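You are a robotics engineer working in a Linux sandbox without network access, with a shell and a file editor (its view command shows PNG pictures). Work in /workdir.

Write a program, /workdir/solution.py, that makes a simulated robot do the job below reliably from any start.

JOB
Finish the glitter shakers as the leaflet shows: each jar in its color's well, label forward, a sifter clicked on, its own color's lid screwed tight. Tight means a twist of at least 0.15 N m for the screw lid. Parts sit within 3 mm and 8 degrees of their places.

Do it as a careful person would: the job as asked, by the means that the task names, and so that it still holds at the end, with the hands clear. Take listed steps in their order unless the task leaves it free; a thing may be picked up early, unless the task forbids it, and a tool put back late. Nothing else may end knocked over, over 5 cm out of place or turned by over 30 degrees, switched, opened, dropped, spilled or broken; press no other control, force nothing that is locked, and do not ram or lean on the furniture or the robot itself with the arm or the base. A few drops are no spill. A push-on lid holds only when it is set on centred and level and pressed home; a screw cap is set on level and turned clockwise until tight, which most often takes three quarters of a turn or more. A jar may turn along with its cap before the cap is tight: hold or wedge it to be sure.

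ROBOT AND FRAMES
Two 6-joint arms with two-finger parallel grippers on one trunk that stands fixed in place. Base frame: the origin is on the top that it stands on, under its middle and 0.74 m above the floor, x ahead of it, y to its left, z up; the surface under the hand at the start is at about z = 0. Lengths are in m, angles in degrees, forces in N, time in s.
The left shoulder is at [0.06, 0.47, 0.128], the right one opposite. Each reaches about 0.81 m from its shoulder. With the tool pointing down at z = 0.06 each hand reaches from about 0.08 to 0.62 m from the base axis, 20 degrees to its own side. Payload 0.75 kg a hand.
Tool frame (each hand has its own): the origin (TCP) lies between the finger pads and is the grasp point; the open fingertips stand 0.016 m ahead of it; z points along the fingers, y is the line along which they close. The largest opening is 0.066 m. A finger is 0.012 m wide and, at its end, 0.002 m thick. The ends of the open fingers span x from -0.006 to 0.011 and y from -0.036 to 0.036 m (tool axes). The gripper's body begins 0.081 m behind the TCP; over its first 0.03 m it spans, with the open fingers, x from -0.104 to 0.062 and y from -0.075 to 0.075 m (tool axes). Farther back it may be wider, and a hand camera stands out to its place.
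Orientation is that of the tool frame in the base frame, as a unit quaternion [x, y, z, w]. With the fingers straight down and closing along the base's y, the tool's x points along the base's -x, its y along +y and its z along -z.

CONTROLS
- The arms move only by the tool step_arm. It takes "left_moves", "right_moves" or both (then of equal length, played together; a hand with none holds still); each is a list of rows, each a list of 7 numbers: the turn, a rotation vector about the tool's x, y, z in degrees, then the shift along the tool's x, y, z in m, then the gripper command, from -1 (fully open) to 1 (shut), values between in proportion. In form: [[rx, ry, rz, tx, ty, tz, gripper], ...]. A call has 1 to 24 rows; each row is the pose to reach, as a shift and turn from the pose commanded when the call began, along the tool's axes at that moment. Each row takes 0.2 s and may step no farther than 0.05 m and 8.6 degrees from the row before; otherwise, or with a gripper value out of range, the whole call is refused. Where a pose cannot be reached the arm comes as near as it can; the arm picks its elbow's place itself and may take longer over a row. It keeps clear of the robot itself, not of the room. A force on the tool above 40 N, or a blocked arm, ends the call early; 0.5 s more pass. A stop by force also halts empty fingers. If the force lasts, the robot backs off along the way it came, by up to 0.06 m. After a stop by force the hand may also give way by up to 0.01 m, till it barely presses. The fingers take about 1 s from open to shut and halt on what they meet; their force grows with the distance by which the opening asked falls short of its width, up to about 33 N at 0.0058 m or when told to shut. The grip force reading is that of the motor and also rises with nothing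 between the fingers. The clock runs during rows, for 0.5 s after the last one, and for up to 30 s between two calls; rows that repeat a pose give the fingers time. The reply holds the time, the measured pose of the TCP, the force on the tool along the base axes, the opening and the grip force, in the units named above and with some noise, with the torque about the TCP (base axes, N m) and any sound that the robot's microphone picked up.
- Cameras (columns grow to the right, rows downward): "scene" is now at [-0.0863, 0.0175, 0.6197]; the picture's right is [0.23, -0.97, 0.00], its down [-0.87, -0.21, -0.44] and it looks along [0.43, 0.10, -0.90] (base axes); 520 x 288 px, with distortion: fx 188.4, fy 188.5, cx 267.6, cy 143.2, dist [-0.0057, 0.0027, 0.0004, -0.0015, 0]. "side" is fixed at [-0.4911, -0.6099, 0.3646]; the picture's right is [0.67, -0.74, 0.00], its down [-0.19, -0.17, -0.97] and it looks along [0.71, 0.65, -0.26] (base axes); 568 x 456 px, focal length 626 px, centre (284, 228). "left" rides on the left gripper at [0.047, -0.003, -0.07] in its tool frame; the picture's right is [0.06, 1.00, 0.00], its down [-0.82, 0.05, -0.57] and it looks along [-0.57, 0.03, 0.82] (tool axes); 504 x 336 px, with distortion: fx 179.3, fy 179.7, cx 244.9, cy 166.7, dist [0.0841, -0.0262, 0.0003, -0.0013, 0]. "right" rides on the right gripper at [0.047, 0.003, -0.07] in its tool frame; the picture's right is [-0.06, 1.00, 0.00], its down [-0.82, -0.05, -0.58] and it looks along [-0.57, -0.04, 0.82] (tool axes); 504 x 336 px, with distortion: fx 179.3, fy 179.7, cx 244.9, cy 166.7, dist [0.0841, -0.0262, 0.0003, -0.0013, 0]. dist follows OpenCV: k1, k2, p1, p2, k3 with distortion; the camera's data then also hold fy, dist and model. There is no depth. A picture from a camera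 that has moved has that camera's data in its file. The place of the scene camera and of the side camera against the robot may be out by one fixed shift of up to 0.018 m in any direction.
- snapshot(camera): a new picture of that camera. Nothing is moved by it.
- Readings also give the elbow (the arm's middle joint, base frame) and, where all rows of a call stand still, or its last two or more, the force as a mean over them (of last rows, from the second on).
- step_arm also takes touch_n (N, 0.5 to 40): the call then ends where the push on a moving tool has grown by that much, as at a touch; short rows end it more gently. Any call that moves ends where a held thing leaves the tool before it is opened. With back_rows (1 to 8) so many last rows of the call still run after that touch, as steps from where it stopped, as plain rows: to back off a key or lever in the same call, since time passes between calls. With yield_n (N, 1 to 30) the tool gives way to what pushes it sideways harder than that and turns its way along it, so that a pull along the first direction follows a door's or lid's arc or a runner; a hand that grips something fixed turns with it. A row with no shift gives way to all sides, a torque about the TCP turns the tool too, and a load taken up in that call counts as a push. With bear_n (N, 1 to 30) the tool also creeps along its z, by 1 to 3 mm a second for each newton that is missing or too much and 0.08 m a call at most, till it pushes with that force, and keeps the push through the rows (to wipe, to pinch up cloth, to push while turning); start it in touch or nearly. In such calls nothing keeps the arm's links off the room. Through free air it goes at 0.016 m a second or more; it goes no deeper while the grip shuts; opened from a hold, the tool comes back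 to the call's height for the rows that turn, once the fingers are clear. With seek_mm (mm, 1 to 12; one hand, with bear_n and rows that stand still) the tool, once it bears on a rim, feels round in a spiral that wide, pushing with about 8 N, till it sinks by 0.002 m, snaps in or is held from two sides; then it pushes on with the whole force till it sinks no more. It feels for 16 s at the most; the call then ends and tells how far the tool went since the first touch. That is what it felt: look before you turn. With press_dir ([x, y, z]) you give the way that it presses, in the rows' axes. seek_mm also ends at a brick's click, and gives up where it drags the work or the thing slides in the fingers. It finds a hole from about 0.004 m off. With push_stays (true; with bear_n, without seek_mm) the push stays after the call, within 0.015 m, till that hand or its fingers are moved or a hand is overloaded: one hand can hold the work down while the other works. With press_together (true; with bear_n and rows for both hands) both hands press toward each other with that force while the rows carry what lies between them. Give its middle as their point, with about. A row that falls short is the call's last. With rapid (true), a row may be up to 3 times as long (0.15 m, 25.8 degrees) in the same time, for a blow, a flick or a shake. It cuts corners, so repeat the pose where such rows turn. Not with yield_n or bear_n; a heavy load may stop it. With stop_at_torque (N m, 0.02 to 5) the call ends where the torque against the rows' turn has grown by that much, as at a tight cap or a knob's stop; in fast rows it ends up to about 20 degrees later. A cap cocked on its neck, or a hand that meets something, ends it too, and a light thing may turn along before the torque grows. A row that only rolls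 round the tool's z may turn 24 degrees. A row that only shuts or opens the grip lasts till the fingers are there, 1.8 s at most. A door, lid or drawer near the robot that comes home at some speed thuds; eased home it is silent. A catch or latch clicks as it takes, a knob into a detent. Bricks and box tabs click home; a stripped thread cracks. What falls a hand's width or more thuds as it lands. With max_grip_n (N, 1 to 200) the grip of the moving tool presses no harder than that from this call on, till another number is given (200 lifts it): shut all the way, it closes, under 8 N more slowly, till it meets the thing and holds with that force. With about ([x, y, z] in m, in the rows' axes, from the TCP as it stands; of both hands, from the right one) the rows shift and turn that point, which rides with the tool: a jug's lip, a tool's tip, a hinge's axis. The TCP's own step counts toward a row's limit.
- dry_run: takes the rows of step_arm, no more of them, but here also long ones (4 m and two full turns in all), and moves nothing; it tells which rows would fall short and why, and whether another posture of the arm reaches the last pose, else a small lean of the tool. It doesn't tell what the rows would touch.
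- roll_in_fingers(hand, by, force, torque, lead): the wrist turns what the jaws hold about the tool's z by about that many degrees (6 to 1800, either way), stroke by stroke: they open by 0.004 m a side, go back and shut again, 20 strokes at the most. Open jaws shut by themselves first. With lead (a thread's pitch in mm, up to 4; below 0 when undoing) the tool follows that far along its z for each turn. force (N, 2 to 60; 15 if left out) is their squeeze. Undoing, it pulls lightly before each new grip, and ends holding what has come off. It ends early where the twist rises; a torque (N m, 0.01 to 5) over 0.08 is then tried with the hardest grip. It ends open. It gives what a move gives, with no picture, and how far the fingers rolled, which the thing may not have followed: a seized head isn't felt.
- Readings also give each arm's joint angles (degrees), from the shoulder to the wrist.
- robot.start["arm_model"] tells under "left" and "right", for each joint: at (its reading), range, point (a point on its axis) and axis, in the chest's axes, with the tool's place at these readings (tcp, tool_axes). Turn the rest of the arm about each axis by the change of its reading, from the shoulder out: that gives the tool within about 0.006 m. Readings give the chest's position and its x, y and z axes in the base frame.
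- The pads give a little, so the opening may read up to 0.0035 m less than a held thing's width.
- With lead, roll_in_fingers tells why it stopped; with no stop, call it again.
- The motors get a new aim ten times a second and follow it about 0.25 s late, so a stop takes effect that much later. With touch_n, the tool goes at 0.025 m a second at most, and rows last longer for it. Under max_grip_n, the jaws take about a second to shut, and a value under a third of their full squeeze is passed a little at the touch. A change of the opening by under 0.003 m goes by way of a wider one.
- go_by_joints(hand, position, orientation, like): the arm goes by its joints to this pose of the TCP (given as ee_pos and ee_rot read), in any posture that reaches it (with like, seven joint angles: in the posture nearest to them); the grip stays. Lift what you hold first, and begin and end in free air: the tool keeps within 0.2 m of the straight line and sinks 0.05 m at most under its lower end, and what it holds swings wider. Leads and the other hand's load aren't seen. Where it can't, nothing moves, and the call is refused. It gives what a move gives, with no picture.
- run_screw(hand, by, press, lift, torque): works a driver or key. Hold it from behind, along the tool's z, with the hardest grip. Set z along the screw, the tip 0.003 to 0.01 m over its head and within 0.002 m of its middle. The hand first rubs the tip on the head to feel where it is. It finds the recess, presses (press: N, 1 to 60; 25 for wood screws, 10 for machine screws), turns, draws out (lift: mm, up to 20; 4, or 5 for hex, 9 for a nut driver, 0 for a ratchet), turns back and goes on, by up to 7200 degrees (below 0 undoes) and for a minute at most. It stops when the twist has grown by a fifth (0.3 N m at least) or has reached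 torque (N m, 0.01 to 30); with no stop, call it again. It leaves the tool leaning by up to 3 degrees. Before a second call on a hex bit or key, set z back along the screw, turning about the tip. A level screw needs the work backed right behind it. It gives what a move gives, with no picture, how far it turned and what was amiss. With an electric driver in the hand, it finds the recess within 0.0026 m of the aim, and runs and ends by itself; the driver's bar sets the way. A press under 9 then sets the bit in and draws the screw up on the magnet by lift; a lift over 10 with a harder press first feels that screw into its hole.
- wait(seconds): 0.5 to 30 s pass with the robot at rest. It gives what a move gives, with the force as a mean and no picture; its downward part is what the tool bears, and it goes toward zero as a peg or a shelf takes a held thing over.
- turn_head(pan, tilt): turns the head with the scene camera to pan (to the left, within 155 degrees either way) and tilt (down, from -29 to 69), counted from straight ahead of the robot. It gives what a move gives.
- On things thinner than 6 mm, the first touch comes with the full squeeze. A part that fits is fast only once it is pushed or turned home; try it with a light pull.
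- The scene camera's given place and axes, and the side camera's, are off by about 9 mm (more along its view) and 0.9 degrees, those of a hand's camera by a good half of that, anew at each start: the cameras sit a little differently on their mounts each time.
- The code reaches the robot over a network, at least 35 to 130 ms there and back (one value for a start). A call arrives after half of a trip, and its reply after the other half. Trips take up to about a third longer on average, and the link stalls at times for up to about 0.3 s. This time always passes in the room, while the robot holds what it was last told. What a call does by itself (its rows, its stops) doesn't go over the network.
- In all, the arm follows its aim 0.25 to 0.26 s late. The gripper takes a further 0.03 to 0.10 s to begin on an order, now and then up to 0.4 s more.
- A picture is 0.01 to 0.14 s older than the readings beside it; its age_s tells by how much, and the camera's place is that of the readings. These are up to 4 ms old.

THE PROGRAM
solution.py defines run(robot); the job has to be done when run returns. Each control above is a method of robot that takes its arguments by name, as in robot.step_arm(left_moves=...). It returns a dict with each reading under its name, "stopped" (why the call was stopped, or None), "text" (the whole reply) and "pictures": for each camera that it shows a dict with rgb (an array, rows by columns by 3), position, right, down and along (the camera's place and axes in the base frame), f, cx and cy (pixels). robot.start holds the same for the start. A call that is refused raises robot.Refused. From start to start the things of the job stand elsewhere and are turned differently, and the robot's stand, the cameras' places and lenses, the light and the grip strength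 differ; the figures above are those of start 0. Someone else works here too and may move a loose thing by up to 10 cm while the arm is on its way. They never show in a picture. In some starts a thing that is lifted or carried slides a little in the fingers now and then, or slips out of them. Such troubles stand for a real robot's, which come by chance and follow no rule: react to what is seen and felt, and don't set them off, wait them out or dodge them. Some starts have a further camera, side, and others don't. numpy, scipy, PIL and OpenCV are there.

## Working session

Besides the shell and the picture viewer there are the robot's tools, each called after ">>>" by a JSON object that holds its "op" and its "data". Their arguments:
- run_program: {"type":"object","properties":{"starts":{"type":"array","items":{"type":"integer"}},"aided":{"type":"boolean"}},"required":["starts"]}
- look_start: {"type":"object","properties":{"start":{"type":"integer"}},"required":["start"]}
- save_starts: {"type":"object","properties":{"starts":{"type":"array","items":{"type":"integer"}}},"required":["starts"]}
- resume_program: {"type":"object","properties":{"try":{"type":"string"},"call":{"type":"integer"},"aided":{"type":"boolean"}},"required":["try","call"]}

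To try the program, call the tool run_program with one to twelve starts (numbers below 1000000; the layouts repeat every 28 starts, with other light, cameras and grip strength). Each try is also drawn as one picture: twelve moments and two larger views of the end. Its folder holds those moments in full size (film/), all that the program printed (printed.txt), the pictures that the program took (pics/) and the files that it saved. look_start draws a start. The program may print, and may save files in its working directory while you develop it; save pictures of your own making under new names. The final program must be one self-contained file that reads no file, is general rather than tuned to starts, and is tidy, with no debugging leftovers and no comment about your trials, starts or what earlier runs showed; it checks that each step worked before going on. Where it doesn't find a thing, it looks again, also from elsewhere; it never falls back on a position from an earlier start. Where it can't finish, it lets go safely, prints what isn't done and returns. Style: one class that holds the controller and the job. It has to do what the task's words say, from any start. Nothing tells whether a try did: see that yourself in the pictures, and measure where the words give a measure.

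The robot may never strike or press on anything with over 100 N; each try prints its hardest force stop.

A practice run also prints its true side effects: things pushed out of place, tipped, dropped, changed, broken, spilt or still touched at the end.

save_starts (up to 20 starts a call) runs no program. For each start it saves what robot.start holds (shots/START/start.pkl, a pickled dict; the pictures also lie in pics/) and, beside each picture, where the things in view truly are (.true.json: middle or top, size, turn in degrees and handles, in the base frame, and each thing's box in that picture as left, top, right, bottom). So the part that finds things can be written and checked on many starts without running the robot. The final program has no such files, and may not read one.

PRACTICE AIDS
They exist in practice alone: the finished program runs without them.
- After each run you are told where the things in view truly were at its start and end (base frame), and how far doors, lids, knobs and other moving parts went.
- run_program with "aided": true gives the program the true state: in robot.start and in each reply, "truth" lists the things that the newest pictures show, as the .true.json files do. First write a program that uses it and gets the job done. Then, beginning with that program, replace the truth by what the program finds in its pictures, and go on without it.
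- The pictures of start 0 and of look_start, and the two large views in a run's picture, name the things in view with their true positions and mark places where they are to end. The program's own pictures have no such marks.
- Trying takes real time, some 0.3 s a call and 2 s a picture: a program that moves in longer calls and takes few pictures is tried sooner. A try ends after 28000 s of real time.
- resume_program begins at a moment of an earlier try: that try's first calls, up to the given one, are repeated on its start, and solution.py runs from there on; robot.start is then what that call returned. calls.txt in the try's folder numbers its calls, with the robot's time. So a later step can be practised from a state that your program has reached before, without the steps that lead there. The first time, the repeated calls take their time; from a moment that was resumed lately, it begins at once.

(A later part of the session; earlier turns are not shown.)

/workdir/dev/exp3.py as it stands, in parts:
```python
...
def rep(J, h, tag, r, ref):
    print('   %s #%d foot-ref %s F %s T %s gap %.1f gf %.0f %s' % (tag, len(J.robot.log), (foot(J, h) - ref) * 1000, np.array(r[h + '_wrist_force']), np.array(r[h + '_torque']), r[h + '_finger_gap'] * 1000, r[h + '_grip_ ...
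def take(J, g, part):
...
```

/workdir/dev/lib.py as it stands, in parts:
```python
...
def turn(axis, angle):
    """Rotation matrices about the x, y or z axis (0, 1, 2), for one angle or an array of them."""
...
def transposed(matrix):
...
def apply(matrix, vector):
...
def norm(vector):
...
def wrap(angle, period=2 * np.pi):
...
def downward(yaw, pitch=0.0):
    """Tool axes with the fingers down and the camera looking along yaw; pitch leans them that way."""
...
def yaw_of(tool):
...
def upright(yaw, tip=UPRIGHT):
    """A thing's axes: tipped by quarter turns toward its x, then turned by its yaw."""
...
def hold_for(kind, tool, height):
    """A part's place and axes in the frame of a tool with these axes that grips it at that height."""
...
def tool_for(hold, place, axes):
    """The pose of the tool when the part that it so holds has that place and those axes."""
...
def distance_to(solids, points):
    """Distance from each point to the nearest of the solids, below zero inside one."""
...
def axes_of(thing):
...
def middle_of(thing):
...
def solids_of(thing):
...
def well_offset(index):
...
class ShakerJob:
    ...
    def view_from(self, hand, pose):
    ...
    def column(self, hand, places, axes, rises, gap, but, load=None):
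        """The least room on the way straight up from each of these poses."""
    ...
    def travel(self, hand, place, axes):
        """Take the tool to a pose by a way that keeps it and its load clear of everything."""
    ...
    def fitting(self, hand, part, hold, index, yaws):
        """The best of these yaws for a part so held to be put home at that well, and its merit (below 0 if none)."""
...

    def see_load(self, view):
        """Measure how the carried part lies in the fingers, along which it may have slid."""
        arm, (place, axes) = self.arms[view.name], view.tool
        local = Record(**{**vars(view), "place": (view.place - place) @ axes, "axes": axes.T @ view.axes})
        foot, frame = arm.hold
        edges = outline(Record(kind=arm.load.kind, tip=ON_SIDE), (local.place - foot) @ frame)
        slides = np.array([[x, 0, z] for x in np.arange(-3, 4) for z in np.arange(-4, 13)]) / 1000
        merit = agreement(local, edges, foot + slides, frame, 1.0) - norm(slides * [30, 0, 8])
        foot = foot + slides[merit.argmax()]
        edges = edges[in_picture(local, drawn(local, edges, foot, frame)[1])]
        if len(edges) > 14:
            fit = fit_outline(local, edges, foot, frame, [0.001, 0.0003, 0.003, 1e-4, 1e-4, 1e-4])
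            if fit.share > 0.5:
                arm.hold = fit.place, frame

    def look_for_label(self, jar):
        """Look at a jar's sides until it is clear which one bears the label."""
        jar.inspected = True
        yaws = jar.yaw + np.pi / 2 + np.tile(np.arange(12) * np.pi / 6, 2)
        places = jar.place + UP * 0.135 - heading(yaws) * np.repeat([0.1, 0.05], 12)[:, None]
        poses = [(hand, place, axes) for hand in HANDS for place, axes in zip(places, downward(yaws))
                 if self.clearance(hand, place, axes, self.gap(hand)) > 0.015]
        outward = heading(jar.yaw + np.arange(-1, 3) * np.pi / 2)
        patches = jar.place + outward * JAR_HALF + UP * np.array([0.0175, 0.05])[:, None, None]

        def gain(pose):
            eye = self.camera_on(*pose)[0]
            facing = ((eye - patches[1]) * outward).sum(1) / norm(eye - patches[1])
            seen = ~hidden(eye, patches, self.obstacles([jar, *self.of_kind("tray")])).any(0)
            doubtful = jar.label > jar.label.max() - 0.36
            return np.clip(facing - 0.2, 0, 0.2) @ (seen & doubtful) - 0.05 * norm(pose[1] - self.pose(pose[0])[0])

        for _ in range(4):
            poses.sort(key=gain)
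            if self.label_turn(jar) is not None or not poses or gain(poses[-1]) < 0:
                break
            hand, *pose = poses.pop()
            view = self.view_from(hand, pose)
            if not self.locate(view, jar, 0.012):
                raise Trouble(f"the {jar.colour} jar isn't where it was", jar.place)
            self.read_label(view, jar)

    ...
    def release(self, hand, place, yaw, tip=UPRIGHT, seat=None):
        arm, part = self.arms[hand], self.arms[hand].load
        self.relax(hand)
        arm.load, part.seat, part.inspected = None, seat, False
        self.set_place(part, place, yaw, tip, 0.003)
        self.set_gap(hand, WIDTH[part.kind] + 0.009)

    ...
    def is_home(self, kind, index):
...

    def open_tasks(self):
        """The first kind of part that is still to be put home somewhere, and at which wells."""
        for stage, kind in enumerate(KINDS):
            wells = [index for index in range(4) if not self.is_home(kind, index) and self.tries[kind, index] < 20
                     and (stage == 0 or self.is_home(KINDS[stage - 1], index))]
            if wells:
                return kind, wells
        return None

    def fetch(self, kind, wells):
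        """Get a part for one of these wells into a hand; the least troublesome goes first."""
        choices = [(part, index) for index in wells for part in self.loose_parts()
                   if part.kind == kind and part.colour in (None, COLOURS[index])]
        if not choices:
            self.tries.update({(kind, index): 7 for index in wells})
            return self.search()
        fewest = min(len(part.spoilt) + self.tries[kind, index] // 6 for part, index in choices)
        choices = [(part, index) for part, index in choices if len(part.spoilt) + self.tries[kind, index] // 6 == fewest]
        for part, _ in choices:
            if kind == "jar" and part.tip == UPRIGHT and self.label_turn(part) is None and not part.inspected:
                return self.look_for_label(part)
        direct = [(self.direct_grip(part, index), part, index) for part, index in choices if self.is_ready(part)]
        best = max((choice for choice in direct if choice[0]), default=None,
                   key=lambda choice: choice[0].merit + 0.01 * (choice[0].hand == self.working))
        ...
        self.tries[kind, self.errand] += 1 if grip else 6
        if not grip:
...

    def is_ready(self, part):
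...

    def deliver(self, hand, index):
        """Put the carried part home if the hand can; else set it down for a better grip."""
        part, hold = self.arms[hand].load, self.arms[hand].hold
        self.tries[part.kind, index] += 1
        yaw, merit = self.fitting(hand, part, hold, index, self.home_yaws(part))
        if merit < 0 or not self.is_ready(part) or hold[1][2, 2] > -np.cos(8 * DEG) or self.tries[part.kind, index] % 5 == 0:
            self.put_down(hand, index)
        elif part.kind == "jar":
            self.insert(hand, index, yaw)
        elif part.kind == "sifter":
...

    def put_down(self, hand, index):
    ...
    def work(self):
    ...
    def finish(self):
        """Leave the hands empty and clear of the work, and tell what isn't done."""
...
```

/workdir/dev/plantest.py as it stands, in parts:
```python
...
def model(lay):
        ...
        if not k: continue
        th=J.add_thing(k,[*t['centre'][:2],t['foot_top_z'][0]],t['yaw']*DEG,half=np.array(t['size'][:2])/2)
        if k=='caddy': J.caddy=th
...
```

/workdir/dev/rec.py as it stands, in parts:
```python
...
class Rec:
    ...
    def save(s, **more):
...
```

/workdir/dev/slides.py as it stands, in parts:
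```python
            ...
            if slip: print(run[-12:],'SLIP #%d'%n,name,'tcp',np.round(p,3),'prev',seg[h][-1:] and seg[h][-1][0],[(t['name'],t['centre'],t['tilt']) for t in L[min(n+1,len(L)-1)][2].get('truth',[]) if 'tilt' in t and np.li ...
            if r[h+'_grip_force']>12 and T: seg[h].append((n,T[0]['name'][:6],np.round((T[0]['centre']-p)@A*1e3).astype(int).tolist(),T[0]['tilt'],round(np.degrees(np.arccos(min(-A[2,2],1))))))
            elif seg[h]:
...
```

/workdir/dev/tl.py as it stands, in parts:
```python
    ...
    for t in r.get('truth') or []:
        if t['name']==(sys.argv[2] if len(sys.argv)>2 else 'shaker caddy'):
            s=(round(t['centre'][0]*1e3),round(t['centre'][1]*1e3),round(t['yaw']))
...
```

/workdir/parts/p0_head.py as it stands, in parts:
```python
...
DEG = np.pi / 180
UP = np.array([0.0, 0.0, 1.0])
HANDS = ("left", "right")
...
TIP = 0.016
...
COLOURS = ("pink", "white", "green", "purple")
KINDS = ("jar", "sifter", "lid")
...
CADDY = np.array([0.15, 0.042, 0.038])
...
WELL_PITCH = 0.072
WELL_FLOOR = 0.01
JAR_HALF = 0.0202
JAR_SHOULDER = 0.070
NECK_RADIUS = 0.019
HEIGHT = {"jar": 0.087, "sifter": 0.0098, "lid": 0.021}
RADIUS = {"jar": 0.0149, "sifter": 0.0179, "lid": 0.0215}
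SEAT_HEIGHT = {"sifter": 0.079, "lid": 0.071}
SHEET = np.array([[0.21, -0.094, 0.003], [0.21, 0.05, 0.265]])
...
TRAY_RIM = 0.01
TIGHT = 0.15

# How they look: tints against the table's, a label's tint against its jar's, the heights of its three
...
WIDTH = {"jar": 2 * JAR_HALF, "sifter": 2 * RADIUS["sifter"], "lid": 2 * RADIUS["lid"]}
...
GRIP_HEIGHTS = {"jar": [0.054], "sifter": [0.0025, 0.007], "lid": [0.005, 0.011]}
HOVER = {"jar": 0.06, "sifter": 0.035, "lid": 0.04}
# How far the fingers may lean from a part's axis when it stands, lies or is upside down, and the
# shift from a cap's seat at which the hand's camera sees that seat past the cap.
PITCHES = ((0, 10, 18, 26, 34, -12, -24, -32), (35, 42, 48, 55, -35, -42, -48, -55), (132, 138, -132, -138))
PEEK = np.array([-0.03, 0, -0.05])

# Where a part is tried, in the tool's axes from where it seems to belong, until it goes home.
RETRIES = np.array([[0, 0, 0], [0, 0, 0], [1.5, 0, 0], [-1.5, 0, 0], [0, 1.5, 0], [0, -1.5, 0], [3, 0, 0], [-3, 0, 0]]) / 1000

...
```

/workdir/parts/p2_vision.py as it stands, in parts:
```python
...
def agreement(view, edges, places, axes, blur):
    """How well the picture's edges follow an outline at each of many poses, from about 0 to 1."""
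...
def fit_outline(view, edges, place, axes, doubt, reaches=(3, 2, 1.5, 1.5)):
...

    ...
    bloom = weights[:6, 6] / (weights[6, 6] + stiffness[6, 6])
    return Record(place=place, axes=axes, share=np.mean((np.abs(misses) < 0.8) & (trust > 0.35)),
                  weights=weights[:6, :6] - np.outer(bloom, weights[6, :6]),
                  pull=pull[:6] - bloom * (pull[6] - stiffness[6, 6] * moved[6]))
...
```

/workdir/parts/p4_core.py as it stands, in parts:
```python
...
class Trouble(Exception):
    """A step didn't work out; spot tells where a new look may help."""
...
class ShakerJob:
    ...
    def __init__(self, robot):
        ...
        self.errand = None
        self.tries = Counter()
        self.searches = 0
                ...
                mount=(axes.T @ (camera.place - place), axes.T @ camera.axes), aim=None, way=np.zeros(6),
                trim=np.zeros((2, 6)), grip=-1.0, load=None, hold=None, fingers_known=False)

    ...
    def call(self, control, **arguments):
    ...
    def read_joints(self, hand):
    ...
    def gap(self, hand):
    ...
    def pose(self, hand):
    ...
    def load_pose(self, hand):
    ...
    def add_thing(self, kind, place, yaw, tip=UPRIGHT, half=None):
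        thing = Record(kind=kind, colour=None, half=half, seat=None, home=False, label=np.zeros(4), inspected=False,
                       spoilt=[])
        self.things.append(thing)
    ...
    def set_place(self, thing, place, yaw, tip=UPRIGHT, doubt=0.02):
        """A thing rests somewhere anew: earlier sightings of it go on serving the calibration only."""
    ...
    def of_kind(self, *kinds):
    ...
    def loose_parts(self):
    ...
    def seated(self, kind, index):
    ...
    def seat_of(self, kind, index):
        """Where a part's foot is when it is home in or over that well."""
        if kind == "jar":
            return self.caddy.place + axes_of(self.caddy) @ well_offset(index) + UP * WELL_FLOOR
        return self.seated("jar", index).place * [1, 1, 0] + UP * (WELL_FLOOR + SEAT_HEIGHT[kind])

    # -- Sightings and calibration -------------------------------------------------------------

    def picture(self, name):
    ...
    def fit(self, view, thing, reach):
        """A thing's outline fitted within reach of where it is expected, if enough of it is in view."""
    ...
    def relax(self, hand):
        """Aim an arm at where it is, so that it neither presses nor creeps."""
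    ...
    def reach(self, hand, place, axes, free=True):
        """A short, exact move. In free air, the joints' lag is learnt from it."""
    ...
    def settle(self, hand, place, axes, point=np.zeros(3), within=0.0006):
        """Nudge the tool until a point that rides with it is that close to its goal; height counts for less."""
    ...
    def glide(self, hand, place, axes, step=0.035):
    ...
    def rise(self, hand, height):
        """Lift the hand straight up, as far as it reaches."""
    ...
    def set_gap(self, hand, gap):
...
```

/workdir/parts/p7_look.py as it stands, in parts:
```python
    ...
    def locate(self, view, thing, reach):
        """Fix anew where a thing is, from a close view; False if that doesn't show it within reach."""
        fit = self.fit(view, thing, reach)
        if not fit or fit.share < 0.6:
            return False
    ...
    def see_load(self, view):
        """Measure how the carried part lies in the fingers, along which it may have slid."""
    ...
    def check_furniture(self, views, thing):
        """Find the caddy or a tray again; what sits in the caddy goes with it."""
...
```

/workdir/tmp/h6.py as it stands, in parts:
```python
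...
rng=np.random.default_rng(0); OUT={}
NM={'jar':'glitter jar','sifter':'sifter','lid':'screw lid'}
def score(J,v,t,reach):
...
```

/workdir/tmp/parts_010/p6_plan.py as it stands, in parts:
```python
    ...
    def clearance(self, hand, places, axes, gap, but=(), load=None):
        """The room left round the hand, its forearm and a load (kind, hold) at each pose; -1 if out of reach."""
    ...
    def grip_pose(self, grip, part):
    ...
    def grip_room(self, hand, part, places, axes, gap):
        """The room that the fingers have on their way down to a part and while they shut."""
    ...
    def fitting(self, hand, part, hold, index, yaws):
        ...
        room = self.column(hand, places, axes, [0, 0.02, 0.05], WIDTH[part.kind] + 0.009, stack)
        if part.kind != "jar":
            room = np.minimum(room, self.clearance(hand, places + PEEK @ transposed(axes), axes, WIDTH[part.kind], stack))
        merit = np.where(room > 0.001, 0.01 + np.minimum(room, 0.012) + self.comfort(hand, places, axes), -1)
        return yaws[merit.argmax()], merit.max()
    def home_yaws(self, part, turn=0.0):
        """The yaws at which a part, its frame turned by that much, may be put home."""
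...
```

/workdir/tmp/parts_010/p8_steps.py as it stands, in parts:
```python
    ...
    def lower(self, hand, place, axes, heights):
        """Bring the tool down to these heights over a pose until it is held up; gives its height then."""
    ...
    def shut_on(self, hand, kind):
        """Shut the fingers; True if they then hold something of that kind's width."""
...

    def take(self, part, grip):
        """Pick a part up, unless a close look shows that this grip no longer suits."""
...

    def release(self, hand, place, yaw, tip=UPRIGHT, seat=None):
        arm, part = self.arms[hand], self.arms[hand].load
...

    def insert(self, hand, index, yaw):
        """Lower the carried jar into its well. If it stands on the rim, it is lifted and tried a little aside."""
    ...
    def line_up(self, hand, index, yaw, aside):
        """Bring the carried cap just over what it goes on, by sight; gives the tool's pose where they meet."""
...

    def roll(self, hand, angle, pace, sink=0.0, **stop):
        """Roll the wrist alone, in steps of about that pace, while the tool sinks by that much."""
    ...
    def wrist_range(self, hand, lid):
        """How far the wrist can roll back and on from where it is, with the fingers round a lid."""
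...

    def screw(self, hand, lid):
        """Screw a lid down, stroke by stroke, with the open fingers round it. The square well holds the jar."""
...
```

```bash
cd /workdir && export OMP_NUM_THREADS=1 && python3 - <<'E'
def sub(f,a,b,n=1):
    s=open('parts/'+f).read(); assert s.count(a)>=1,(f,a); open('parts/'+f,'w').write(s.replace(a,b) if n==0 else s.replace(a,b,n))
def between(f,a,b,new):
    s=open('parts/'+f).read(); i=s.index(a); j=s.index(b,i) if b else len(s); open('parts/'+f,'w').write(s[:i]+new+s[j:])
sub('p0_head.py','''shift from a cap's seat at which the hand's camera sees that seat past the cap.''','''shift from a part's seat at which the hand's camera sees that seat past the part.''')
sub('p0_head.py','PEEK = np.array([-0.03, 0, -0.05])','PEEK = {"jar": [-0.03, 0, -0.1], "sifter": [-0.03, 0, -0.05], "lid": [-0.03, 0, -0.05]}')
between('p0_head.py','RETRIES =','\n','RETRIES = np.array([[0, 0, 0], [0, 0, 0], [2, 0, 0], [-2, 0, 0], [0, 2, 0], [0, -2, 0]]) / 1000')
sub('p0_head.py','TIGHT = 0.15\n','\n# The twist at which a lid is left, well over the 0.15 N m asked for, and the least turn that its thread takes.\nTIGHT = 0.25\nLEAST_TURN = 200 * DEG\n')
sub('p6_plan.py','''        if part.kind != "jar":
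            room = np.minimum(room, self.clearance(hand, places + PEEK @ transposed(axes), axes, WIDTH[part.kind], stack))
''','''        room = np.minimum(room, self.clearance(hand, places + apply(axes, PEEK[part.kind]), axes, WIDTH[part.kind], stack))
''')
sub('p2_vision.py','''    return Record(place=place, axes=axes, share=np.mean((np.abs(misses) < 0.8) & (trust > 0.35)),
''','''    share = np.mean((np.abs(misses) < 0.8) & (trust > 0.35))
    return Record(place=place, axes=axes, share=share, merit=(share + agreement(view, edges, place, axes, 0)) / 2,
''')
sub('p7_look.py','if not fit or fit.share < 0.6:','if not fit or fit.merit < 0.58:')
sub('p4_core.py','''home=False, label=np.zeros(4), inspected=False,
                       spoilt=[])''','''home=False, label=np.zeros(4), inspected=False,
                       spoilt=[], missed=0, turned=0.0)''')
sub('p4_core.py','load=None, hold=None, fingers_known=False)','load=None, hold=None, pressed=False, fingers_known=False)')
sub('p4_core.py','self.tries = Counter()','self.tries, self.placings = Counter(), Counter()')
between('p8_steps.py','    def take(','    def release(','''    def approach(self, part, grip):
        """Bring the open fingers round a part; False if a close look shows that this grip no longer suits."""
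        hand, hover = grip.hand, HOVER[part.kind]
        self.set_gap(hand, grip.gap)
        place, axes = self.grip_pose(grip, part)
        view = self.view_from(hand, (place + UP * hover, axes))
        if not self.locate(view, part, 0.016):
            self.miss(part)
        for thing in self.of_kind("tray") + self.loose_parts():
            if thing is not part and distance_to(solids_of(thing), middle_of(part)) < 0.04:
                self.locate(view, thing, 0.005)
        place, axes = self.grip_pose(grip, part)
        if self.grip_room(hand, part, place, axes, grip.gap) < 0:
            return False
        self.settle(hand, place + UP * hover * 0.8, axes, within=0.001)
        part.spoilt.append((axes[:, 1], grip.height))
        if self.lower(hand, place, axes, [hover * 0.35, 0.001]) > 0.0045:
            raise Trouble(f"the fingers met something on their way down to the {part.kind}", part.place)
        self.settle(hand, place, axes, within=0.0005)
        return True

    def take(self, part, grip):
        """Pick a part up."""
        hand, arm = grip.hand, self.arms[grip.hand]
        if not self.approach(part, grip):
            return
        here, frame = self.pose(hand)
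        if not self.shut_on(hand, part.kind):
            self.set_gap(hand, grip.gap)
            raise Trouble(f"the fingers didn't get a good hold of the {part.kind}", part.place)
        arm.load, arm.hold, arm.pressed = part, ((part.place - here) @ frame * [1, 0, 1], grip.hold[1]), False
        part.label, part.spoilt = np.roll(part.label, -round(grip.turn / (np.pi / 2))), []
        self.rise(hand, 0.015)

''')
between('p8_steps.py','    def insert(','    def roll(','''    def line_up(self, hand, index, yaw):
        """Bring the carried part just over its well, jar or sifter, by sight; gives the tool's pose where they meet."""
        arm, part = self.arms[hand], self.arms[hand].load
        under = self.caddy if part.kind == "jar" else self.seated(KINDS[KINDS.index(part.kind) - 1], index)
        place, axes = tool_for(arm.hold, self.seat_of(part.kind, index), upright(yaw))
        view = self.view_from(hand, (place + axes @ PEEK[part.kind], axes))
        self.see_load(view)
        if not self.locate(view, under, 0.005):
            self.check_furniture([view], self.caddy)
            if not self.locate(view, under, 0.012):
                self.miss(under)
        if part.kind == "jar":
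            place, axes = tool_for(arm.hold, self.seat_of("jar", index) + UP * WELL_DEPTH, upright(self.home_yaws(part)[0]))
        else:
            place, axes = tool_for(arm.hold, under.place + UP * HEIGHT[under.kind], upright(yaw))
        place += axes @ RETRIES[self.placings[part.kind, index] % len(RETRIES)]
        self.placings[part.kind, index] += 1
        self.glide(hand, place + UP * max(self.pose(hand)[0][2] - place[2] - 0.015, 0.016), axes, 0.015)
        if part.kind == "jar":
            self.glide(hand, place + UP * 0.018, axes, 0.02)
        self.settle(hand, place + UP * 0.006, axes, arm.hold[0])
        arm.pressed = True
        return place, axes

    def insert(self, hand, index, yaw):
        """Lower the carried jar to the floor of its well."""
        jar = self.arms[hand].load
        place, axes = self.line_up(hand, index, yaw)
        if self.lower(hand, place, axes, [-0.007, -0.02, -0.002 - WELL_DEPTH]) > 0.005 - WELL_DEPTH:
            raise Trouble(f"the {jar.colour} jar didn't go into its well", self.caddy.place)
        self.release(hand, self.seat_of("jar", index), self.home_yaws(jar)[0], seat=index)
        jar.home = True
        self.rise(hand, HOVER["jar"])

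    def click_on(self, hand, index, yaw):
        """Press the carried sifter onto a jar until it snaps, and a little more."""
        sifter = self.arms[hand].load
        place, axes = self.line_up(hand, index, yaw)
        self.sounds = ""
        for depth in np.arange(0.003, 0.025, 0.003):
            snapped = "snap" in self.sounds
            left = self.lower(hand, place, axes, [-depth])
            if snapped or left + depth > 0.012:
                break
        if "snap" not in self.sounds:
            raise Trouble(f"the sifter didn't click onto the {COLOURS[index]} jar", self.caddy.place)
        self.release(hand, self.seat_of("sifter", index), yaw, seat=index)
        sifter.home = True
        self.rise(hand, HOVER["sifter"])

    def set_on(self, hand, index, yaw):
        """Set the carried lid over the sifter onto its jar's thread."""
        place, axes = self.line_up(hand, index, yaw)
        if self.lower(hand, place, axes, [-0.005, -0.011, -0.017]) > -0.009:
            raise Trouble(f"the {COLOURS[index]} lid didn't go onto its jar", self.caddy.place)
        self.release(hand, self.load_pose(hand)[0], yaw, seat=index)

''')
sub('p0_head.py','WELL_FLOOR = 0.01\n','WELL_FLOOR = 0.01\nWELL_DEPTH = CADDY[2] - WELL_FLOOR\n')
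between('p8_steps.py','    def screw(',None,'''    def twist(self, hand, lid, end):
        """Turn the gripped lid on, until it resists or the wrist reads that angle; True if it resisted."""
        while (start := self.read_joints(hand)[5]) < end - 10 * DEG:
            angle = (end - start) / np.ceil((end - start) / (92 * DEG))
            self.reach(hand, self.pose(hand)[0] - UP * 0.002, self.pose(hand)[1], free=False) if self.arms[hand].aim is None else None
            stopped = self.roll(hand, angle, 4 * DEG, 0.003 * angle / (2 * np.pi), stop_at_torque=TIGHT)["stopped"]
            lid.turned += self.read_joints(hand)[5] - start
            if stopped:
                return True
        return False

    def screw(self, hand, lid):
        """Screw a lid down, stroke by stroke, with the open fingers round it. The square well holds the jar."""
        for _ in range(10):
            back, on = self.wrist_range(hand, lid)
            end = self.read_joints(hand)[5] + on
            self.roll(hand, back, 23 * DEG)
            self.settle(hand, lid.place + UP * (TIP + GRIP_HEIGHTS["lid"][0]), downward(yaw_of(self.pose(hand)[1])))
            if not self.shut_on(hand, "lid"):
                raise Trouble(f"the fingers didn't get a good hold of the {lid.colour} lid", lid.place)
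            height, first = self.pose(hand)[0][2], lid.turned
            turns = []
            while self.twist(hand, lid, end) and not lid.home:
                turns.append(lid.turned)
                if lid.turned < LEAST_TURN:
                    break
                lid.home = len(turns) > 1 and turns[-1] - turns[-2] < 15 * DEG
        raise Trouble(f"the {lid.colour} lid doesn't get tight", lid.place)
''')
E
```

```text
(no output)
```

```bash
cd /workdir && export OMP_NUM_THREADS=1 && cat > dev/edit.py <<'E'
def sub(f,a,b,n=1):
    f='/workdir/parts/'+f if f[0]=='p' else '/workdir/'+f
    s=open(f).read(); assert s.count(a)>=1,(f,a); open(f,'w').write(s.replace(a,b) if n==0 else s.replace(a,b,n))
def between(f,a,b,new):
    f='/workdir/parts/'+f if f[0]=='p' else '/workdir/'+f
    s=open(f).read(); i=s.index(a); j=s.index(b,i+1) if b else len(s); open(f,'w').write(s[:i]+new+s[j:])
E
python3 - <<'E'
exec(open('dev/edit.py').read())
between('p8_steps.py','    def twist(',None,'''    def stroke(self, hand, lid, sense):
        """Grip a lid afresh and turn it on (1) or off (-1) as far as the wrist goes; True if it resists twice running."""
        back, on = self.wrist_range(hand, lid)
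        self.roll(hand, back if sense > 0 else on, 23 * DEG)
        self.settle(hand, lid.place + UP * (TIP + GRIP_HEIGHTS["lid"][0]), downward(yaw_of(self.pose(hand)[1])))
        if not self.shut_on(hand, "lid"):
            raise Trouble(f"the fingers didn't get a good hold of the {lid.colour} lid", lid.place)
        height, left, stops = self.pose(hand)[0][2], on - back, 0
        while left > 20 * DEG and stops < 2:
            if stops or left == on - back:
                place, axes = self.pose(hand)
                self.reach(hand, place - UP * 0.003, axes, free=False)
            start, angle = self.read_joints(hand)[5], sense * left / np.ceil(left / (92 * DEG))
            stopped = self.roll(hand, angle, 4 * DEG, LEAD * angle, stop_at_torque=TIGHT * (1 if sense > 0 else 1.5))["stopped"]
            turned = abs(self.read_joints(hand)[5] - start)
            left, lid.turned = left - max(turned, 5 * DEG), lid.turned + sense * turned
            stops = 0 if not stopped else stops + 1 if turned < 15 * DEG else 1
        self.relax(hand)
        self.set_place(lid, lid.place + UP * (self.pose(hand)[0][2] - height), lid.yaw, doubt=0.002)
        self.set_gap(hand, WIDTH["lid"] + 0.009)
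        return stops == 2

    def screw(self, hand, lid):
        """Screw a lid tight while the square well holds its jar. One that resists too soon is cocked and starts anew."""
        for _ in range(8):
            if self.stroke(hand, lid, 1):
                if lid.turned > LEAST_TURN:
                    lid.home = True
                    return self.rise(hand, HOVER["lid"])
                self.stroke(hand, lid, -1)
                lid.turned = 0.0
        raise Trouble(f"the {lid.colour} lid doesn't get tight", lid.place)

    def return_to(self, lid):
        """Go on with a lid that sits on its jar but isn't tight."""
        self.tries["lid", lid.seat] += 4
        grips = [grip for hand in HANDS for grip in self.grips(hand, lid, [0])]
        grip = max(grips, key=lambda grip: grip.merit, default=None)
        if grip and self.approach(lid, grip):
            self.set_gap(grip.hand, WIDTH["lid"] + 0.009)
            self.screw(grip.hand, lid)
''')
sub('p0_head.py','LEAST_TURN = 200 * DEG\n','LEAST_TURN = 200 * DEG\nLEAD = 0.003 / (2 * np.pi)\n')
sub('p0_head.py','asked for, and the least turn that its thread takes.','asked for, the least turn that its\n# thread takes, and how far it sinks for each radian.')
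between('p8_steps.py','        self.glide(hand, place + UP * max(','        self.settle(hand, place + UP * 0.006','        self.travel(hand, place + UP * 0.017, axes)\n')
sub('p8_steps.py','''        if not self.locate(view, part, 0.016):
            self.miss(part)
''','''        if not self.locate(view, part, 0.016):
            part.spoilt.append((axes[:, 1], grip.height))
            self.miss(part)
''')
sub('p7_look.py','    def see_load(','''    def miss(self, thing):
        """A thing isn't where it should be. A part that keeps missing from its seat is searched for elsewhere."""
        thing.missed += 1
        if thing.seat is not None and thing.missed > 2:
            self.forget(thing)
        raise Trouble(f"the {thing.kind} isn't where it was", thing.place)

    def see_load(''')
sub('p7_look.py','''                raise Trouble(f"the {jar.colour} jar isn't where it was", jar.place)''','''                self.miss(jar)''')
sub('p8_steps.py','arm.load, part.seat, part.inspected = None, seat, False','arm.load, part.seat, part.inspected, part.missed = None, seat, False, 0')
between('p4_core.py','        if kind == "jar":\n            return self.caddy.place','\n    # -- Sightings','        return self.caddy.place + axes_of(self.caddy) @ well_offset(index) + UP * (WELL_FLOOR + SEAT_HEIGHT[kind])\n')
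sub('p0_head.py','SEAT_HEIGHT = {"sifter"','SEAT_HEIGHT = {"jar": 0.0, "sifter"')
between('p9_job.py','    def open_tasks(','    def fetch(','''    def is_due(self, kind, index):
        return not self.is_home(kind, index) and all(self.is_home(earlier, index) for earlier in KINDS[:KINDS.index(kind)])

    def open_tasks(self):
        """The first kind of part that is still to be put home somewhere, and at which wells."""
        for kind in KINDS:
            wells = [index for index in range(4) if self.is_due(kind, index) and self.tries[kind, index] < 20]
            if wells:
                return kind, wells
        return None

''')
sub('p9_job.py','''        choices = [(part, index) for index in wells for part in self.loose_parts()
''','''        for lid in filter(None, (self.seated(kind, index) for index in wells)):
            return self.return_to(lid)
        choices = [(part, index) for index in wells for part in self.loose_parts()
''')
between('p9_job.py','    def deliver(','            self.put_down(hand, index)','''    def deliver(self, hand, index):
        """Put the carried part home if the hand can; else, or after a vain attempt, set it down for a better grip."""
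        arm, part = self.arms[hand], self.arms[hand].load
        self.tries[part.kind, index] += 1
        yaw, merit = self.fitting(hand, part, arm.hold, index, self.home_yaws(part))
        level = arm.hold[1][2, 2] < -np.cos(8 * DEG)
        if (merit < 0 or arm.pressed or not (level and self.is_ready(part) and self.is_due(part.kind, index))
                or self.tries[part.kind, index] % 7 == 0):
''')
E
cat > dev/trace.py <<'E'

def nm(t): return t.kind[:3] + (t.colour or '')[:2] + ('' if not getattr(t, 'tip', 0) else '@%d' % t.tip)
TN = {'jar': 'glitter jar', 'sifter': 'sifter', 'lid': 'screw lid', 'caddy': 'shaker caddy'}
class Traced(ShakerJob):
    def say(s, *a): print('#%d %.0fs' % (len(s.robot.log), s.state['time']), *a, flush=True)
    def true(s, kind, p, flat=False):
        T = [t for t in s.robot.truth or [] if t['name'] == TN[kind]]
        return min(T, key=lambda t: norm((np.array(t['centre']) - p) * [1, 1, 0.3]), default=None)
    def survey(s):
        super().survey(); s.say('survey', [a.fingers_known for a in s.arms.values()], ' '.join('%s(%.0f,%.0f)' % (nm(t), *(t.place[:2] * 1e3)) for t in s.things), 'heaps', len(s.heaps))
    def fit(s, view, thing, reach):
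        s.lastfit = super().fit(view, thing, reach); return s.lastfit
    def locate(s, view, thing, reach):
        p = thing.place.copy(); ok = super().locate(view, thing, reach); f = s.lastfit
        s.say('  locate', nm(thing), ok, f and '%.2f' % f.merit, (thing.place - p) * 1e3, 'z %.1f' % (thing.place[2] * 1e3)); return ok
    def see_load(s, view):
        arm = s.arms[view.name]; h = arm.hold; super().see_load(view); k = arm.hold; s.delta = (k[0] - h[0]) * 1e3
        s.say('  load', 'UNSEEN' if k is h else '', s.delta)
    def line_up(s, hand, index, yaw):
        place, axes = super().line_up(hand, index, yaw); part = s.arms[hand].load; foot, fr = s.load_pose(hand)
        a = s.true(part.kind, foot + UP * HEIGHT[part.kind] / 2)
        under = KINDS[KINDS.index(part.kind) - 1] if part.kind != 'jar' else 'caddy'
        b = s.true(under, s.caddy.place if under == 'caddy' else s.seat_of(under, index) + UP * HEIGHT[under] / 2)
        if a and b:
            c = np.array(b['centre']) + (turn(2, b['yaw'] * DEG) @ well_offset(index) if under == 'caddy' else 0)
            s.say('  TRUE', part.kind, hand, 'off', ((np.array(a['centre']) - c) @ axes)[:2] * 1e3, 'gap %.0f' % ((a['foot_top_z'][0] - b['foot_top_z'][1]) * 1e3), 'tilt', a['tilt'], 'yaw', wrap((a['yaw'] - b['yaw']) * DEG) / DEG if under == 'caddy' else '', 'load', s.delta)
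        return place, axes
    def take(s, part, grip):
        s.say('TAKE', nm(part), grip.hand, 'for', s.errand, 'gap %.0f h %.1f pitch %.0f' % (grip.gap * 1e3, grip.height * 1e3, np.arccos(-np.clip(grip.hold[1][2, 2], -1, 1)) / DEG), part.place * 1e3); return super().take(part, grip)
    def shut_on(s, hand, kind):
        ok = super().shut_on(hand, kind); s.say('  shut', ok, '%.1f' % (s.gap(hand) * 1e3), 'gf %.0f' % s.state[hand + '_grip_force']); return ok
    def lower(s, hand, place, axes, heights):
        r = super().lower(hand, place, axes, heights); s.say('  lower', np.array(heights) * 1e3, 'off', (s.pose(hand)[0] - place) @ axes * [1e3, 1e3, -1e3], 'Fz %.1f' % s.state[hand + '_wrist_force'][2], 'snap' * ('heard' in s.state['text'])); return r
    def roll(s, hand, angle, pace, *a, **k):
        j = s.read_joints(hand)[5]; r = super().roll(hand, angle, pace, *a, **k)
        s.say('  roll %.0f got %.1f' % (angle / DEG, (s.read_joints(hand)[5] - j) / DEG), 'z %.1f' % (s.pose(hand)[0][2] * 1e3), 'T', np.array(r[hand + '_torque']), 'F', np.array(r[hand + '_wrist_force']), 'gap %.1f' % (s.gap(hand) * 1e3), 'STOP' * bool(r['stopped']), [l for l in r['text'].split('\n') if 'heard' in l] or ''); return r
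    def screw(s, hand, lid):
        super().screw(hand, lid); s.say('  TIGHT after %.0f' % (lid.turned / DEG), s.true('lid', lid.place), s.true('caddy', lid.place)); s.last = hand, lid
    def stand(s, hand, stood): s.say('STAND', nm(stood), stood.place * 1e3); return super().stand(hand, stood)
    def deliver(s, hand, index): s.say('DELIVER', index); return super().deliver(hand, index)
    def look_for_label(s, jar):
        s.say('LABEL', nm(jar), jar.label); super().look_for_label(jar); s.say('  label', jar.label)
    def forget(s, part): s.say('  forget', nm(part)); super().forget(part)
    def take_stock(s, views, region):
        super().take_stock(views, region); s.say('  stock', len(views), ' '.join('%s(%.0f,%.0f)' % (nm(t), *(t.place[:2] * 1e3)) for t in s.loose_parts()))
    def recover(s, trouble):
        s.say('TROUBLE', trouble); s.notes.append('#%d %s' % (len(s.robot.log), trouble))
        if len(s.notes) > MOST_TROUBLES: raise SystemError('too many troubles')
        super().recover(trouble)
    def fetch(s, *a):
        pickle.dump({k: v for k, v in vars(s).items() if k not in ('robot', 'state')}, open('state%04d.pkl' % len(s.robot.log), 'wb'))
        return super().fetch(*a)
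MOST_TROUBLES = 6
def main(J):
    J.work(); J.finish()
def run(robot):
    import sys
    so = sys.stdout; sys.stdout = open('out.txt', 'w')
    r = Rec(robot); J = Traced(r); J.notes = []
    try: main(J)
    except Exception: traceback.print_exc(file=so, limit=-2); traceback.print_exc(file=sys.stdout)
    sys.stdout.close(); sys.stdout = so
    print(sum(t.home for t in J.things), 'home;', '; '.join(J.notes)[:400])
    r.save(errors=J.errors)
E
cat > dev/torque.py <<'E'

def main(J):
    """After the job: regrip the last lid and turn on by degrees, to see torque against angle."""
    J.work()
    if not all(J.is_home('lid', k) for k in range(4)): return J.finish()
    hand, lid = J.last
    back, on = J.wrist_range(hand, lid); J.roll(hand, (back + on) / 2, 23 * DEG)
    J.settle(hand, lid.place + UP * (TIP + GRIP_HEIGHTS["lid"][0]), downward(yaw_of(J.pose(hand)[1])))
    J.shut_on(hand, 'lid'); place, axes = J.pose(hand); J.reach(hand, place - UP * 0.003, axes, free=False)
    j0 = J.read_joints(hand)[5]; y0 = J.true('caddy', lid.place)['yaw']
    for k in range(1, 16):
        r = J.call('step_arm', **{hand + '_moves': [[0, 0, 1.5, 0, 0, 0, 1]] * 4})
        T = [J.true(kind, lid.place) for kind in ('lid', 'jar', 'caddy')]
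        J.say('  OVER well', lid.seat, k * 1.5, '%.1f' % ((J.read_joints(hand)[5] - j0) / DEG), 'Tz %.2f' % r[hand + '_torque'][2], 'Fz %.1f' % r[hand + '_wrist_force'][2], [t and t['yaw'] for t in T], [l for l in r['text'].split('\n') if 'heard' in l] or '')
        if abs(wrap((T[2]['yaw'] - y0) * DEG)) > 2.5 * DEG or abs(r[hand + '_torque'][2]) > 0.6: break
    J.relax(hand); J.set_gap(hand, 0.052); J.rise(hand, 0.04); J.finish()
E
python3 dev/build.py dev/trace.py dev/torque.py && python3 -m pyflakes dev/lib.py 2>&1 | head; cat dev/plantest.py | head -60
```

```text
python3.13: No module named pyflakes
"""Plan the whole job on the true layouts, without a robot."""
import sys,time; sys.path.insert(0,'/workdir/dev')
exec(open('/workdir/dev/offsurvey.py').read().split("if __name__")[0])
def truth(lay):
    T={}
    for f in glob.glob(f'/workdir/shots/{lay}/pics/*.true.json'):
        for t in json.load(open(f))['things']: T[(t['name'],tuple(t['centre']))]=t
    return list(T.values())
class Dummy:
    def __init__(s,lay): s.start=pickle.load(open(f'/workdir/shots/{lay}/start.pkl','rb'))
def model(lay):
    J=ShakerJob(Dummy(lay)); n={'jar':0,'lid':0}
    for t in truth(lay):
        k=NAMES.get(t['name'])
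        if not k: continue
        th=J.add_thing(k,[*t['centre'][:2],t['foot_top_z'][0]],t['yaw']*DEG,half=np.array(t['size'][:2])/2)
        if k=='caddy': J.caddy=th
        if k in n: th.colour=COLOURS[(n[k]+lay)%4]; n[k]+=1; th.label[0]=1
    J.heaps=pickle.load(open('/workdir/tmp/sv30.pkl','rb'))[0]['heaps']
    P={h:station(h,*PARKED,.25) for h in HANDS}; J.pose=lambda h:P[h]; G={h:OPEN for h in HANDS}; J.gap=lambda h:G[h]; J.log=[]
    def drive(h,p,a): P[h]=(p[-1],a[-1])
    J.drive=drive
    fw=J.find_way
    def find_way(h,a,b):
        r=fw(h,a,b)
        if r[1]>0: J.log.append('[lack %.0f room %.0f]'%(r[1]*1e3,r[2]*1e3))
        return r
    J.find_way=find_way
    def take(part,g):
        h=g.hand; G[h]=g.gap; p,a=J.grip_pose(g,part); J.travel(h,p+UP*HOVER[part.kind],a); P[h]=(p+UP*.015,a); G[h]=GRIPPED[part.kind]
        room=J.grip_room(h,part,p,a,g.gap); pitch=np.arccos(-a[2,2].clip(-1,1))/DEG
        J.log.append(h[0]+part.kind[0].upper()+('^' if g.height!=GRIP_HEIGHTS[part.kind][0] else '')+('(p%.0f)'%pitch if pitch>1 else '')+('(r%.1f)'%(room*1e3) if room<.003 else ''))
        arm=J.arms[h]; arm.load=part; arm.hold=g.hold; part.label=np.roll(part.label,-round(g.turn/(np.pi/2)))
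    def put(h,place,yaw,tip,seat,up):
        arm=J.arms[h]; part=arm.load; p,a=tool_for(arm.hold,place,upright(yaw,tip))
        J.travel(h,p+(UP*up if up else a@PEEK),a); arm.load=None; part.seat=seat; part.home=seat is not None; J.set_place(part,place,yaw,tip); G[h]=WIDTH[part.kind]+.009
        P[h]=(p,a)
        if part.kind=='lid' and seat is not None:
            J.read_joints=lambda h:J.joints_for(h,*P[h]); r=np.diff(J.wrist_range(h,part))[0]/DEG
            if r<320: J.log.append('{%.0f}'%r)
        P[h]=J.raised(h,p,a,p[2]+HOVER[part.kind])
    J.take=take; J.stand=lambda h,s:(put(h,s.place,s.yaw,s.tip,None,.025),J.log.append('>'))
    J.insert=lambda h,i,y:put(h,J.seat_of('jar',i),y,0,i,.043); J.click_on=lambda h,i,y:put(h,J.seat_of('sifter',i),y,0,i,0); J.set_on=lambda h,i,y:put(h,J.seat_of('lid',i),y,0,i,0)
    J.screw=lambda *a:None; J.survey=lambda:None; J.search=lambda:J.log.append('SEARCH'); J.recover=lambda t:None
    return J
if __name__=='__main__':
    for lay in map(int,sys.argv[1:]):
        t0=time.process_time(); J=model(lay); J.work(); J.use(None)
        print(lay,len(J.things),'%.0fs'%(time.process_time()-t0),sum(t.home for t in J.things),' '.join(J.log),flush=True)
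```

```bash
cd /workdir && export OMP_NUM_THREADS=1 && sed -i 's/a@PEEK)/a@PEEK[part.kind])/; s/^    J.heaps=pickle.*$//' dev/plantest.py && (timeout 500 python3 dev/plantest.py 0 1 2 3 4 9 12 17 18 20 25 > tmp/o1.txt 2>&1 & timeout 500 python3 dev/offsurvey.py 28 31 33 37 44 52 > tmp/o2.txt 2>&1; wait); cat tmp/o1.txt tmp/o2.txt; python3 - <<'E'
import ast,builtins,symtable
src=open('/workdir/solution.py').read()
g={}; exec(src,g)
def walk(t):
    for s in t.get_symbols():
        if s.is_global() and s.is_referenced() and s.get_name() not in g and not hasattr(builtins,s.get_name()): print('undefined',t.get_name(),s.get_name())
    for c in t.get_children(): walk(c)
walk(symtable.symtable(src,'x','exec'))
E
```

```text
0 16 7s 12 lJ lJ lJ rJ rS lS rS > lS rS > lS lL rL rL > lL rL > lL
1 16 4s 12 lJ lJ lJ lJ lS rS rS rS > lS lL lL rL rL
2 16 5s 12 lJ lJ lJ > rJ lJ > rJ rS rS rS lS > rS rL rL rL rL(p10) > rL
3 16 6s 12 lJ lJ lJ lJ > rJ rS lS rS > lS rS > lS lL rL rL > lL rL(p10) > lL
4 16 4s 12 lJ lJ lJ lJ rS rS rS > lS rS > lS lL rL rL > lL rL > lL
9 16 10s 12 lJ lJ lJ lJ rS > lS rS > lS rS > lS rS > lS lL rL > lL rL > lL rL > lL
12 16 7s 12 lJ lJ lJ lJ(r2.8) lS lS rS rS > lS rL rL > lL rL > lL rL > lL
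17 16 5s 12 lJ lJ rJ lJ > rJ rS rS rS rS(p12) > lS rL rL rL rL > lL
18 16 8s 12 lJ lJ lJ lJ lS rS > lS rS > lS rS > lS lL rL > lL rL > lL rL > lL
20 16 6s 12 lJ lJ lJ lJ lS lS(p10) > lS rS > lS rS > lS lL rL > lL rL > lL rL > lL
Trying again, as no hand can get at the jar.
Trying again, as no hand can get at the jar.
Trying again, as no hand can get at the jar.
Trying again, as no hand can get at the jar.
25 16 64s 9 lJ lJ > rJ lJ > rJ rS rS rS(p10) > lS rL rL(r2.2) rL > lL
28 15s 16 [True, True] c 2/-0 t 4 t 3 l 3 jpi 3/0(1.1) jpu 2/-1(1.4) jgr 2/1(0.5) lwh 4 s 3 s 3 lpu 4 jwh 2/0(1.4) s 3 lgr 2 lpi 3 s 3 heaps 6
31 16s 16 [True, True] c 1/0 t 1 t 2 l 2 jgr 2/?-0(0.2) jpu 2/?-180(0.0) jpi 2/?-0(0.0) s 1 s 1 s 1 s 1 lpu 1 lwh 1 lgr 2 jwh 2/?2(0.0) lpi 1 heaps 6
33 17s 16 [True, True] c 4/0 t 5 t 6 l 6 jpi 5/-1(0.4) jgr 3/?2(0.3) jpu 5/1(0.8) lwh 5 lpi 5 lpu 5 jwh 4/0(0.6) s 5 s 5 s 4 s 3 lgr 4 heaps 6
37 19s 16 [True, True] c 3/1 t 0 t 5 l 5 jgr 4/?-1(0.1) jwh 5/?-1(0.1) jpu 4/2(1.5) s 1 s 1 lgr 0 lpu 0 lwh 2 s 2 s 2 lpi 1 jpi 5/-3(0.6) heaps 7
44 16s 16 [True, True] c 5/-1 t 4 t 9 l 6 jpi 10/-0(0.7) jwh 9/1(0.9) jgr 5/-1(0.9) jpu 4/?-2(0.3) lpi 2 s 4 lwh 5 s 2 s 2 s 2 lpu 6 lgr 3 heaps 6
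52 18s 16 [True, True] c 4/0 t 3 t 5 l 6 jpu 5/?1(0.1) jpi 5/?-1(0.2) jgr 4/-0(0.8) lwh 3 jwh 4/?0(0.1) s 3 lpu 4 lpi 4 s 3 s 3 lgr 2 s 2 heaps 7
undefined top hand
```

```bash
cd /workdir && export OMP_NUM_THREADS=1 && cat > tmp/p25.py <<'E'
exec(open('/workdir/dev/plantest.py').read().split("if __name__")[0].replace("if __name__=='__main__'","if 0"))
E
cat > tmp/p25.py <<'E'
import sys; sys.path.insert(0,'/workdir/dev')
from plantest import *
J=model(25)
for t in J.things: print(t.kind,t.colour,t.place*1e3,round(t.yaw/DEG))
for part in J.of_kind('jar'):
    i=COLOURS.index(part.colour)
    print(part.colour,i,{h:[(round(g.turn/DEG),round(g.merit*1e3)) for g in J.grips(h,part,[0])] for h in HANDS})
    for h in HANDS:
        hold=hold_for('jar',downward(0),0.054); yaws=J.caddy.yaw+np.arange(4)*np.pi/2
        places,axes=tool_for(hold,J.seat_of('jar',i),upright(yaws))
        print('   ',h,J.column(h,places,axes,[0,.02,.05],.05,[part])*1e3,J.clearance(h,places+apply(axes,PEEK['jar']),axes,.04,[part])*1e3)
E
python3 tmp/p25.py
```

```text
caddy None [330. -66.   0.] -93
jar white [185. 279.   0.] -52
jar green [431.  35.   0.] 50
jar purple [523. 350.   0.] 178
jar pink [224. -55.   0.] 31
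sifter None [ 352. -287.    4.] 72
lid white [  85. -231.    0.] -154
sifter None [463. -34.   0.] 7
lid green [ 473. -409.    4.] 164
sifter None [ 151. -165.    0.] -10
lid purple [ 272. -500.    0.] -71
sifter None [ 125. -361.    0.] -60
lid pink [ 468. -204.    0.] 61
tray None [ 365. -335.    0.] -90
tray None [363. 225.   0.] -89
leaflet None [623. -91.   0.] -90
white 1 {'left': [(0, 13), (270, 13), (90, 13), (0, 10), (270, 10), (90, 10)], 'right': []}
    left [13.89 13.89 13.89 13.89] [-1000. -1000.    25. -1000.]
    right [13.89 13.89 13.89 13.89] [25. 25. 25. 25.]
green 2 {'left': [(0, 12), (0, 9)], 'right': []}
    left [-1000. -1000. -1000. -1000.] [-1000. -1000. -1000. -1000.]
    right [13.89 13.89 13.89 13.89] [25. 25. 25. 25.]
purple 3 {'left': [(180, 13), (90, 13), (270, 13), (180, 10), (90, 10), (270, 10)], 'right': []}
    left [-1000. -1000. -1000. -1000.] [-1000. -1000. -1000. -1000.]
    right [13.89 13.89 13.89 13.89] [25. 25. 25. 25.]
pink 0 {'left': [(270, 12), (180, 12), (0, 12), (90, 12), (270, 9), (180, 9), (0, 9), (90, 9)], 'right': [(0, 13), (90, 13), (270, 13), (180, 13), (0, 10), (90, 10), (270, 10), (180, 10)]}
    left [13.89 13.89 13.89 13.89] [25. 25. 25. 25.]
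    right [-1000. -1000. -1000. -1000.] [   25. -1000. -1000. -1000.]
```

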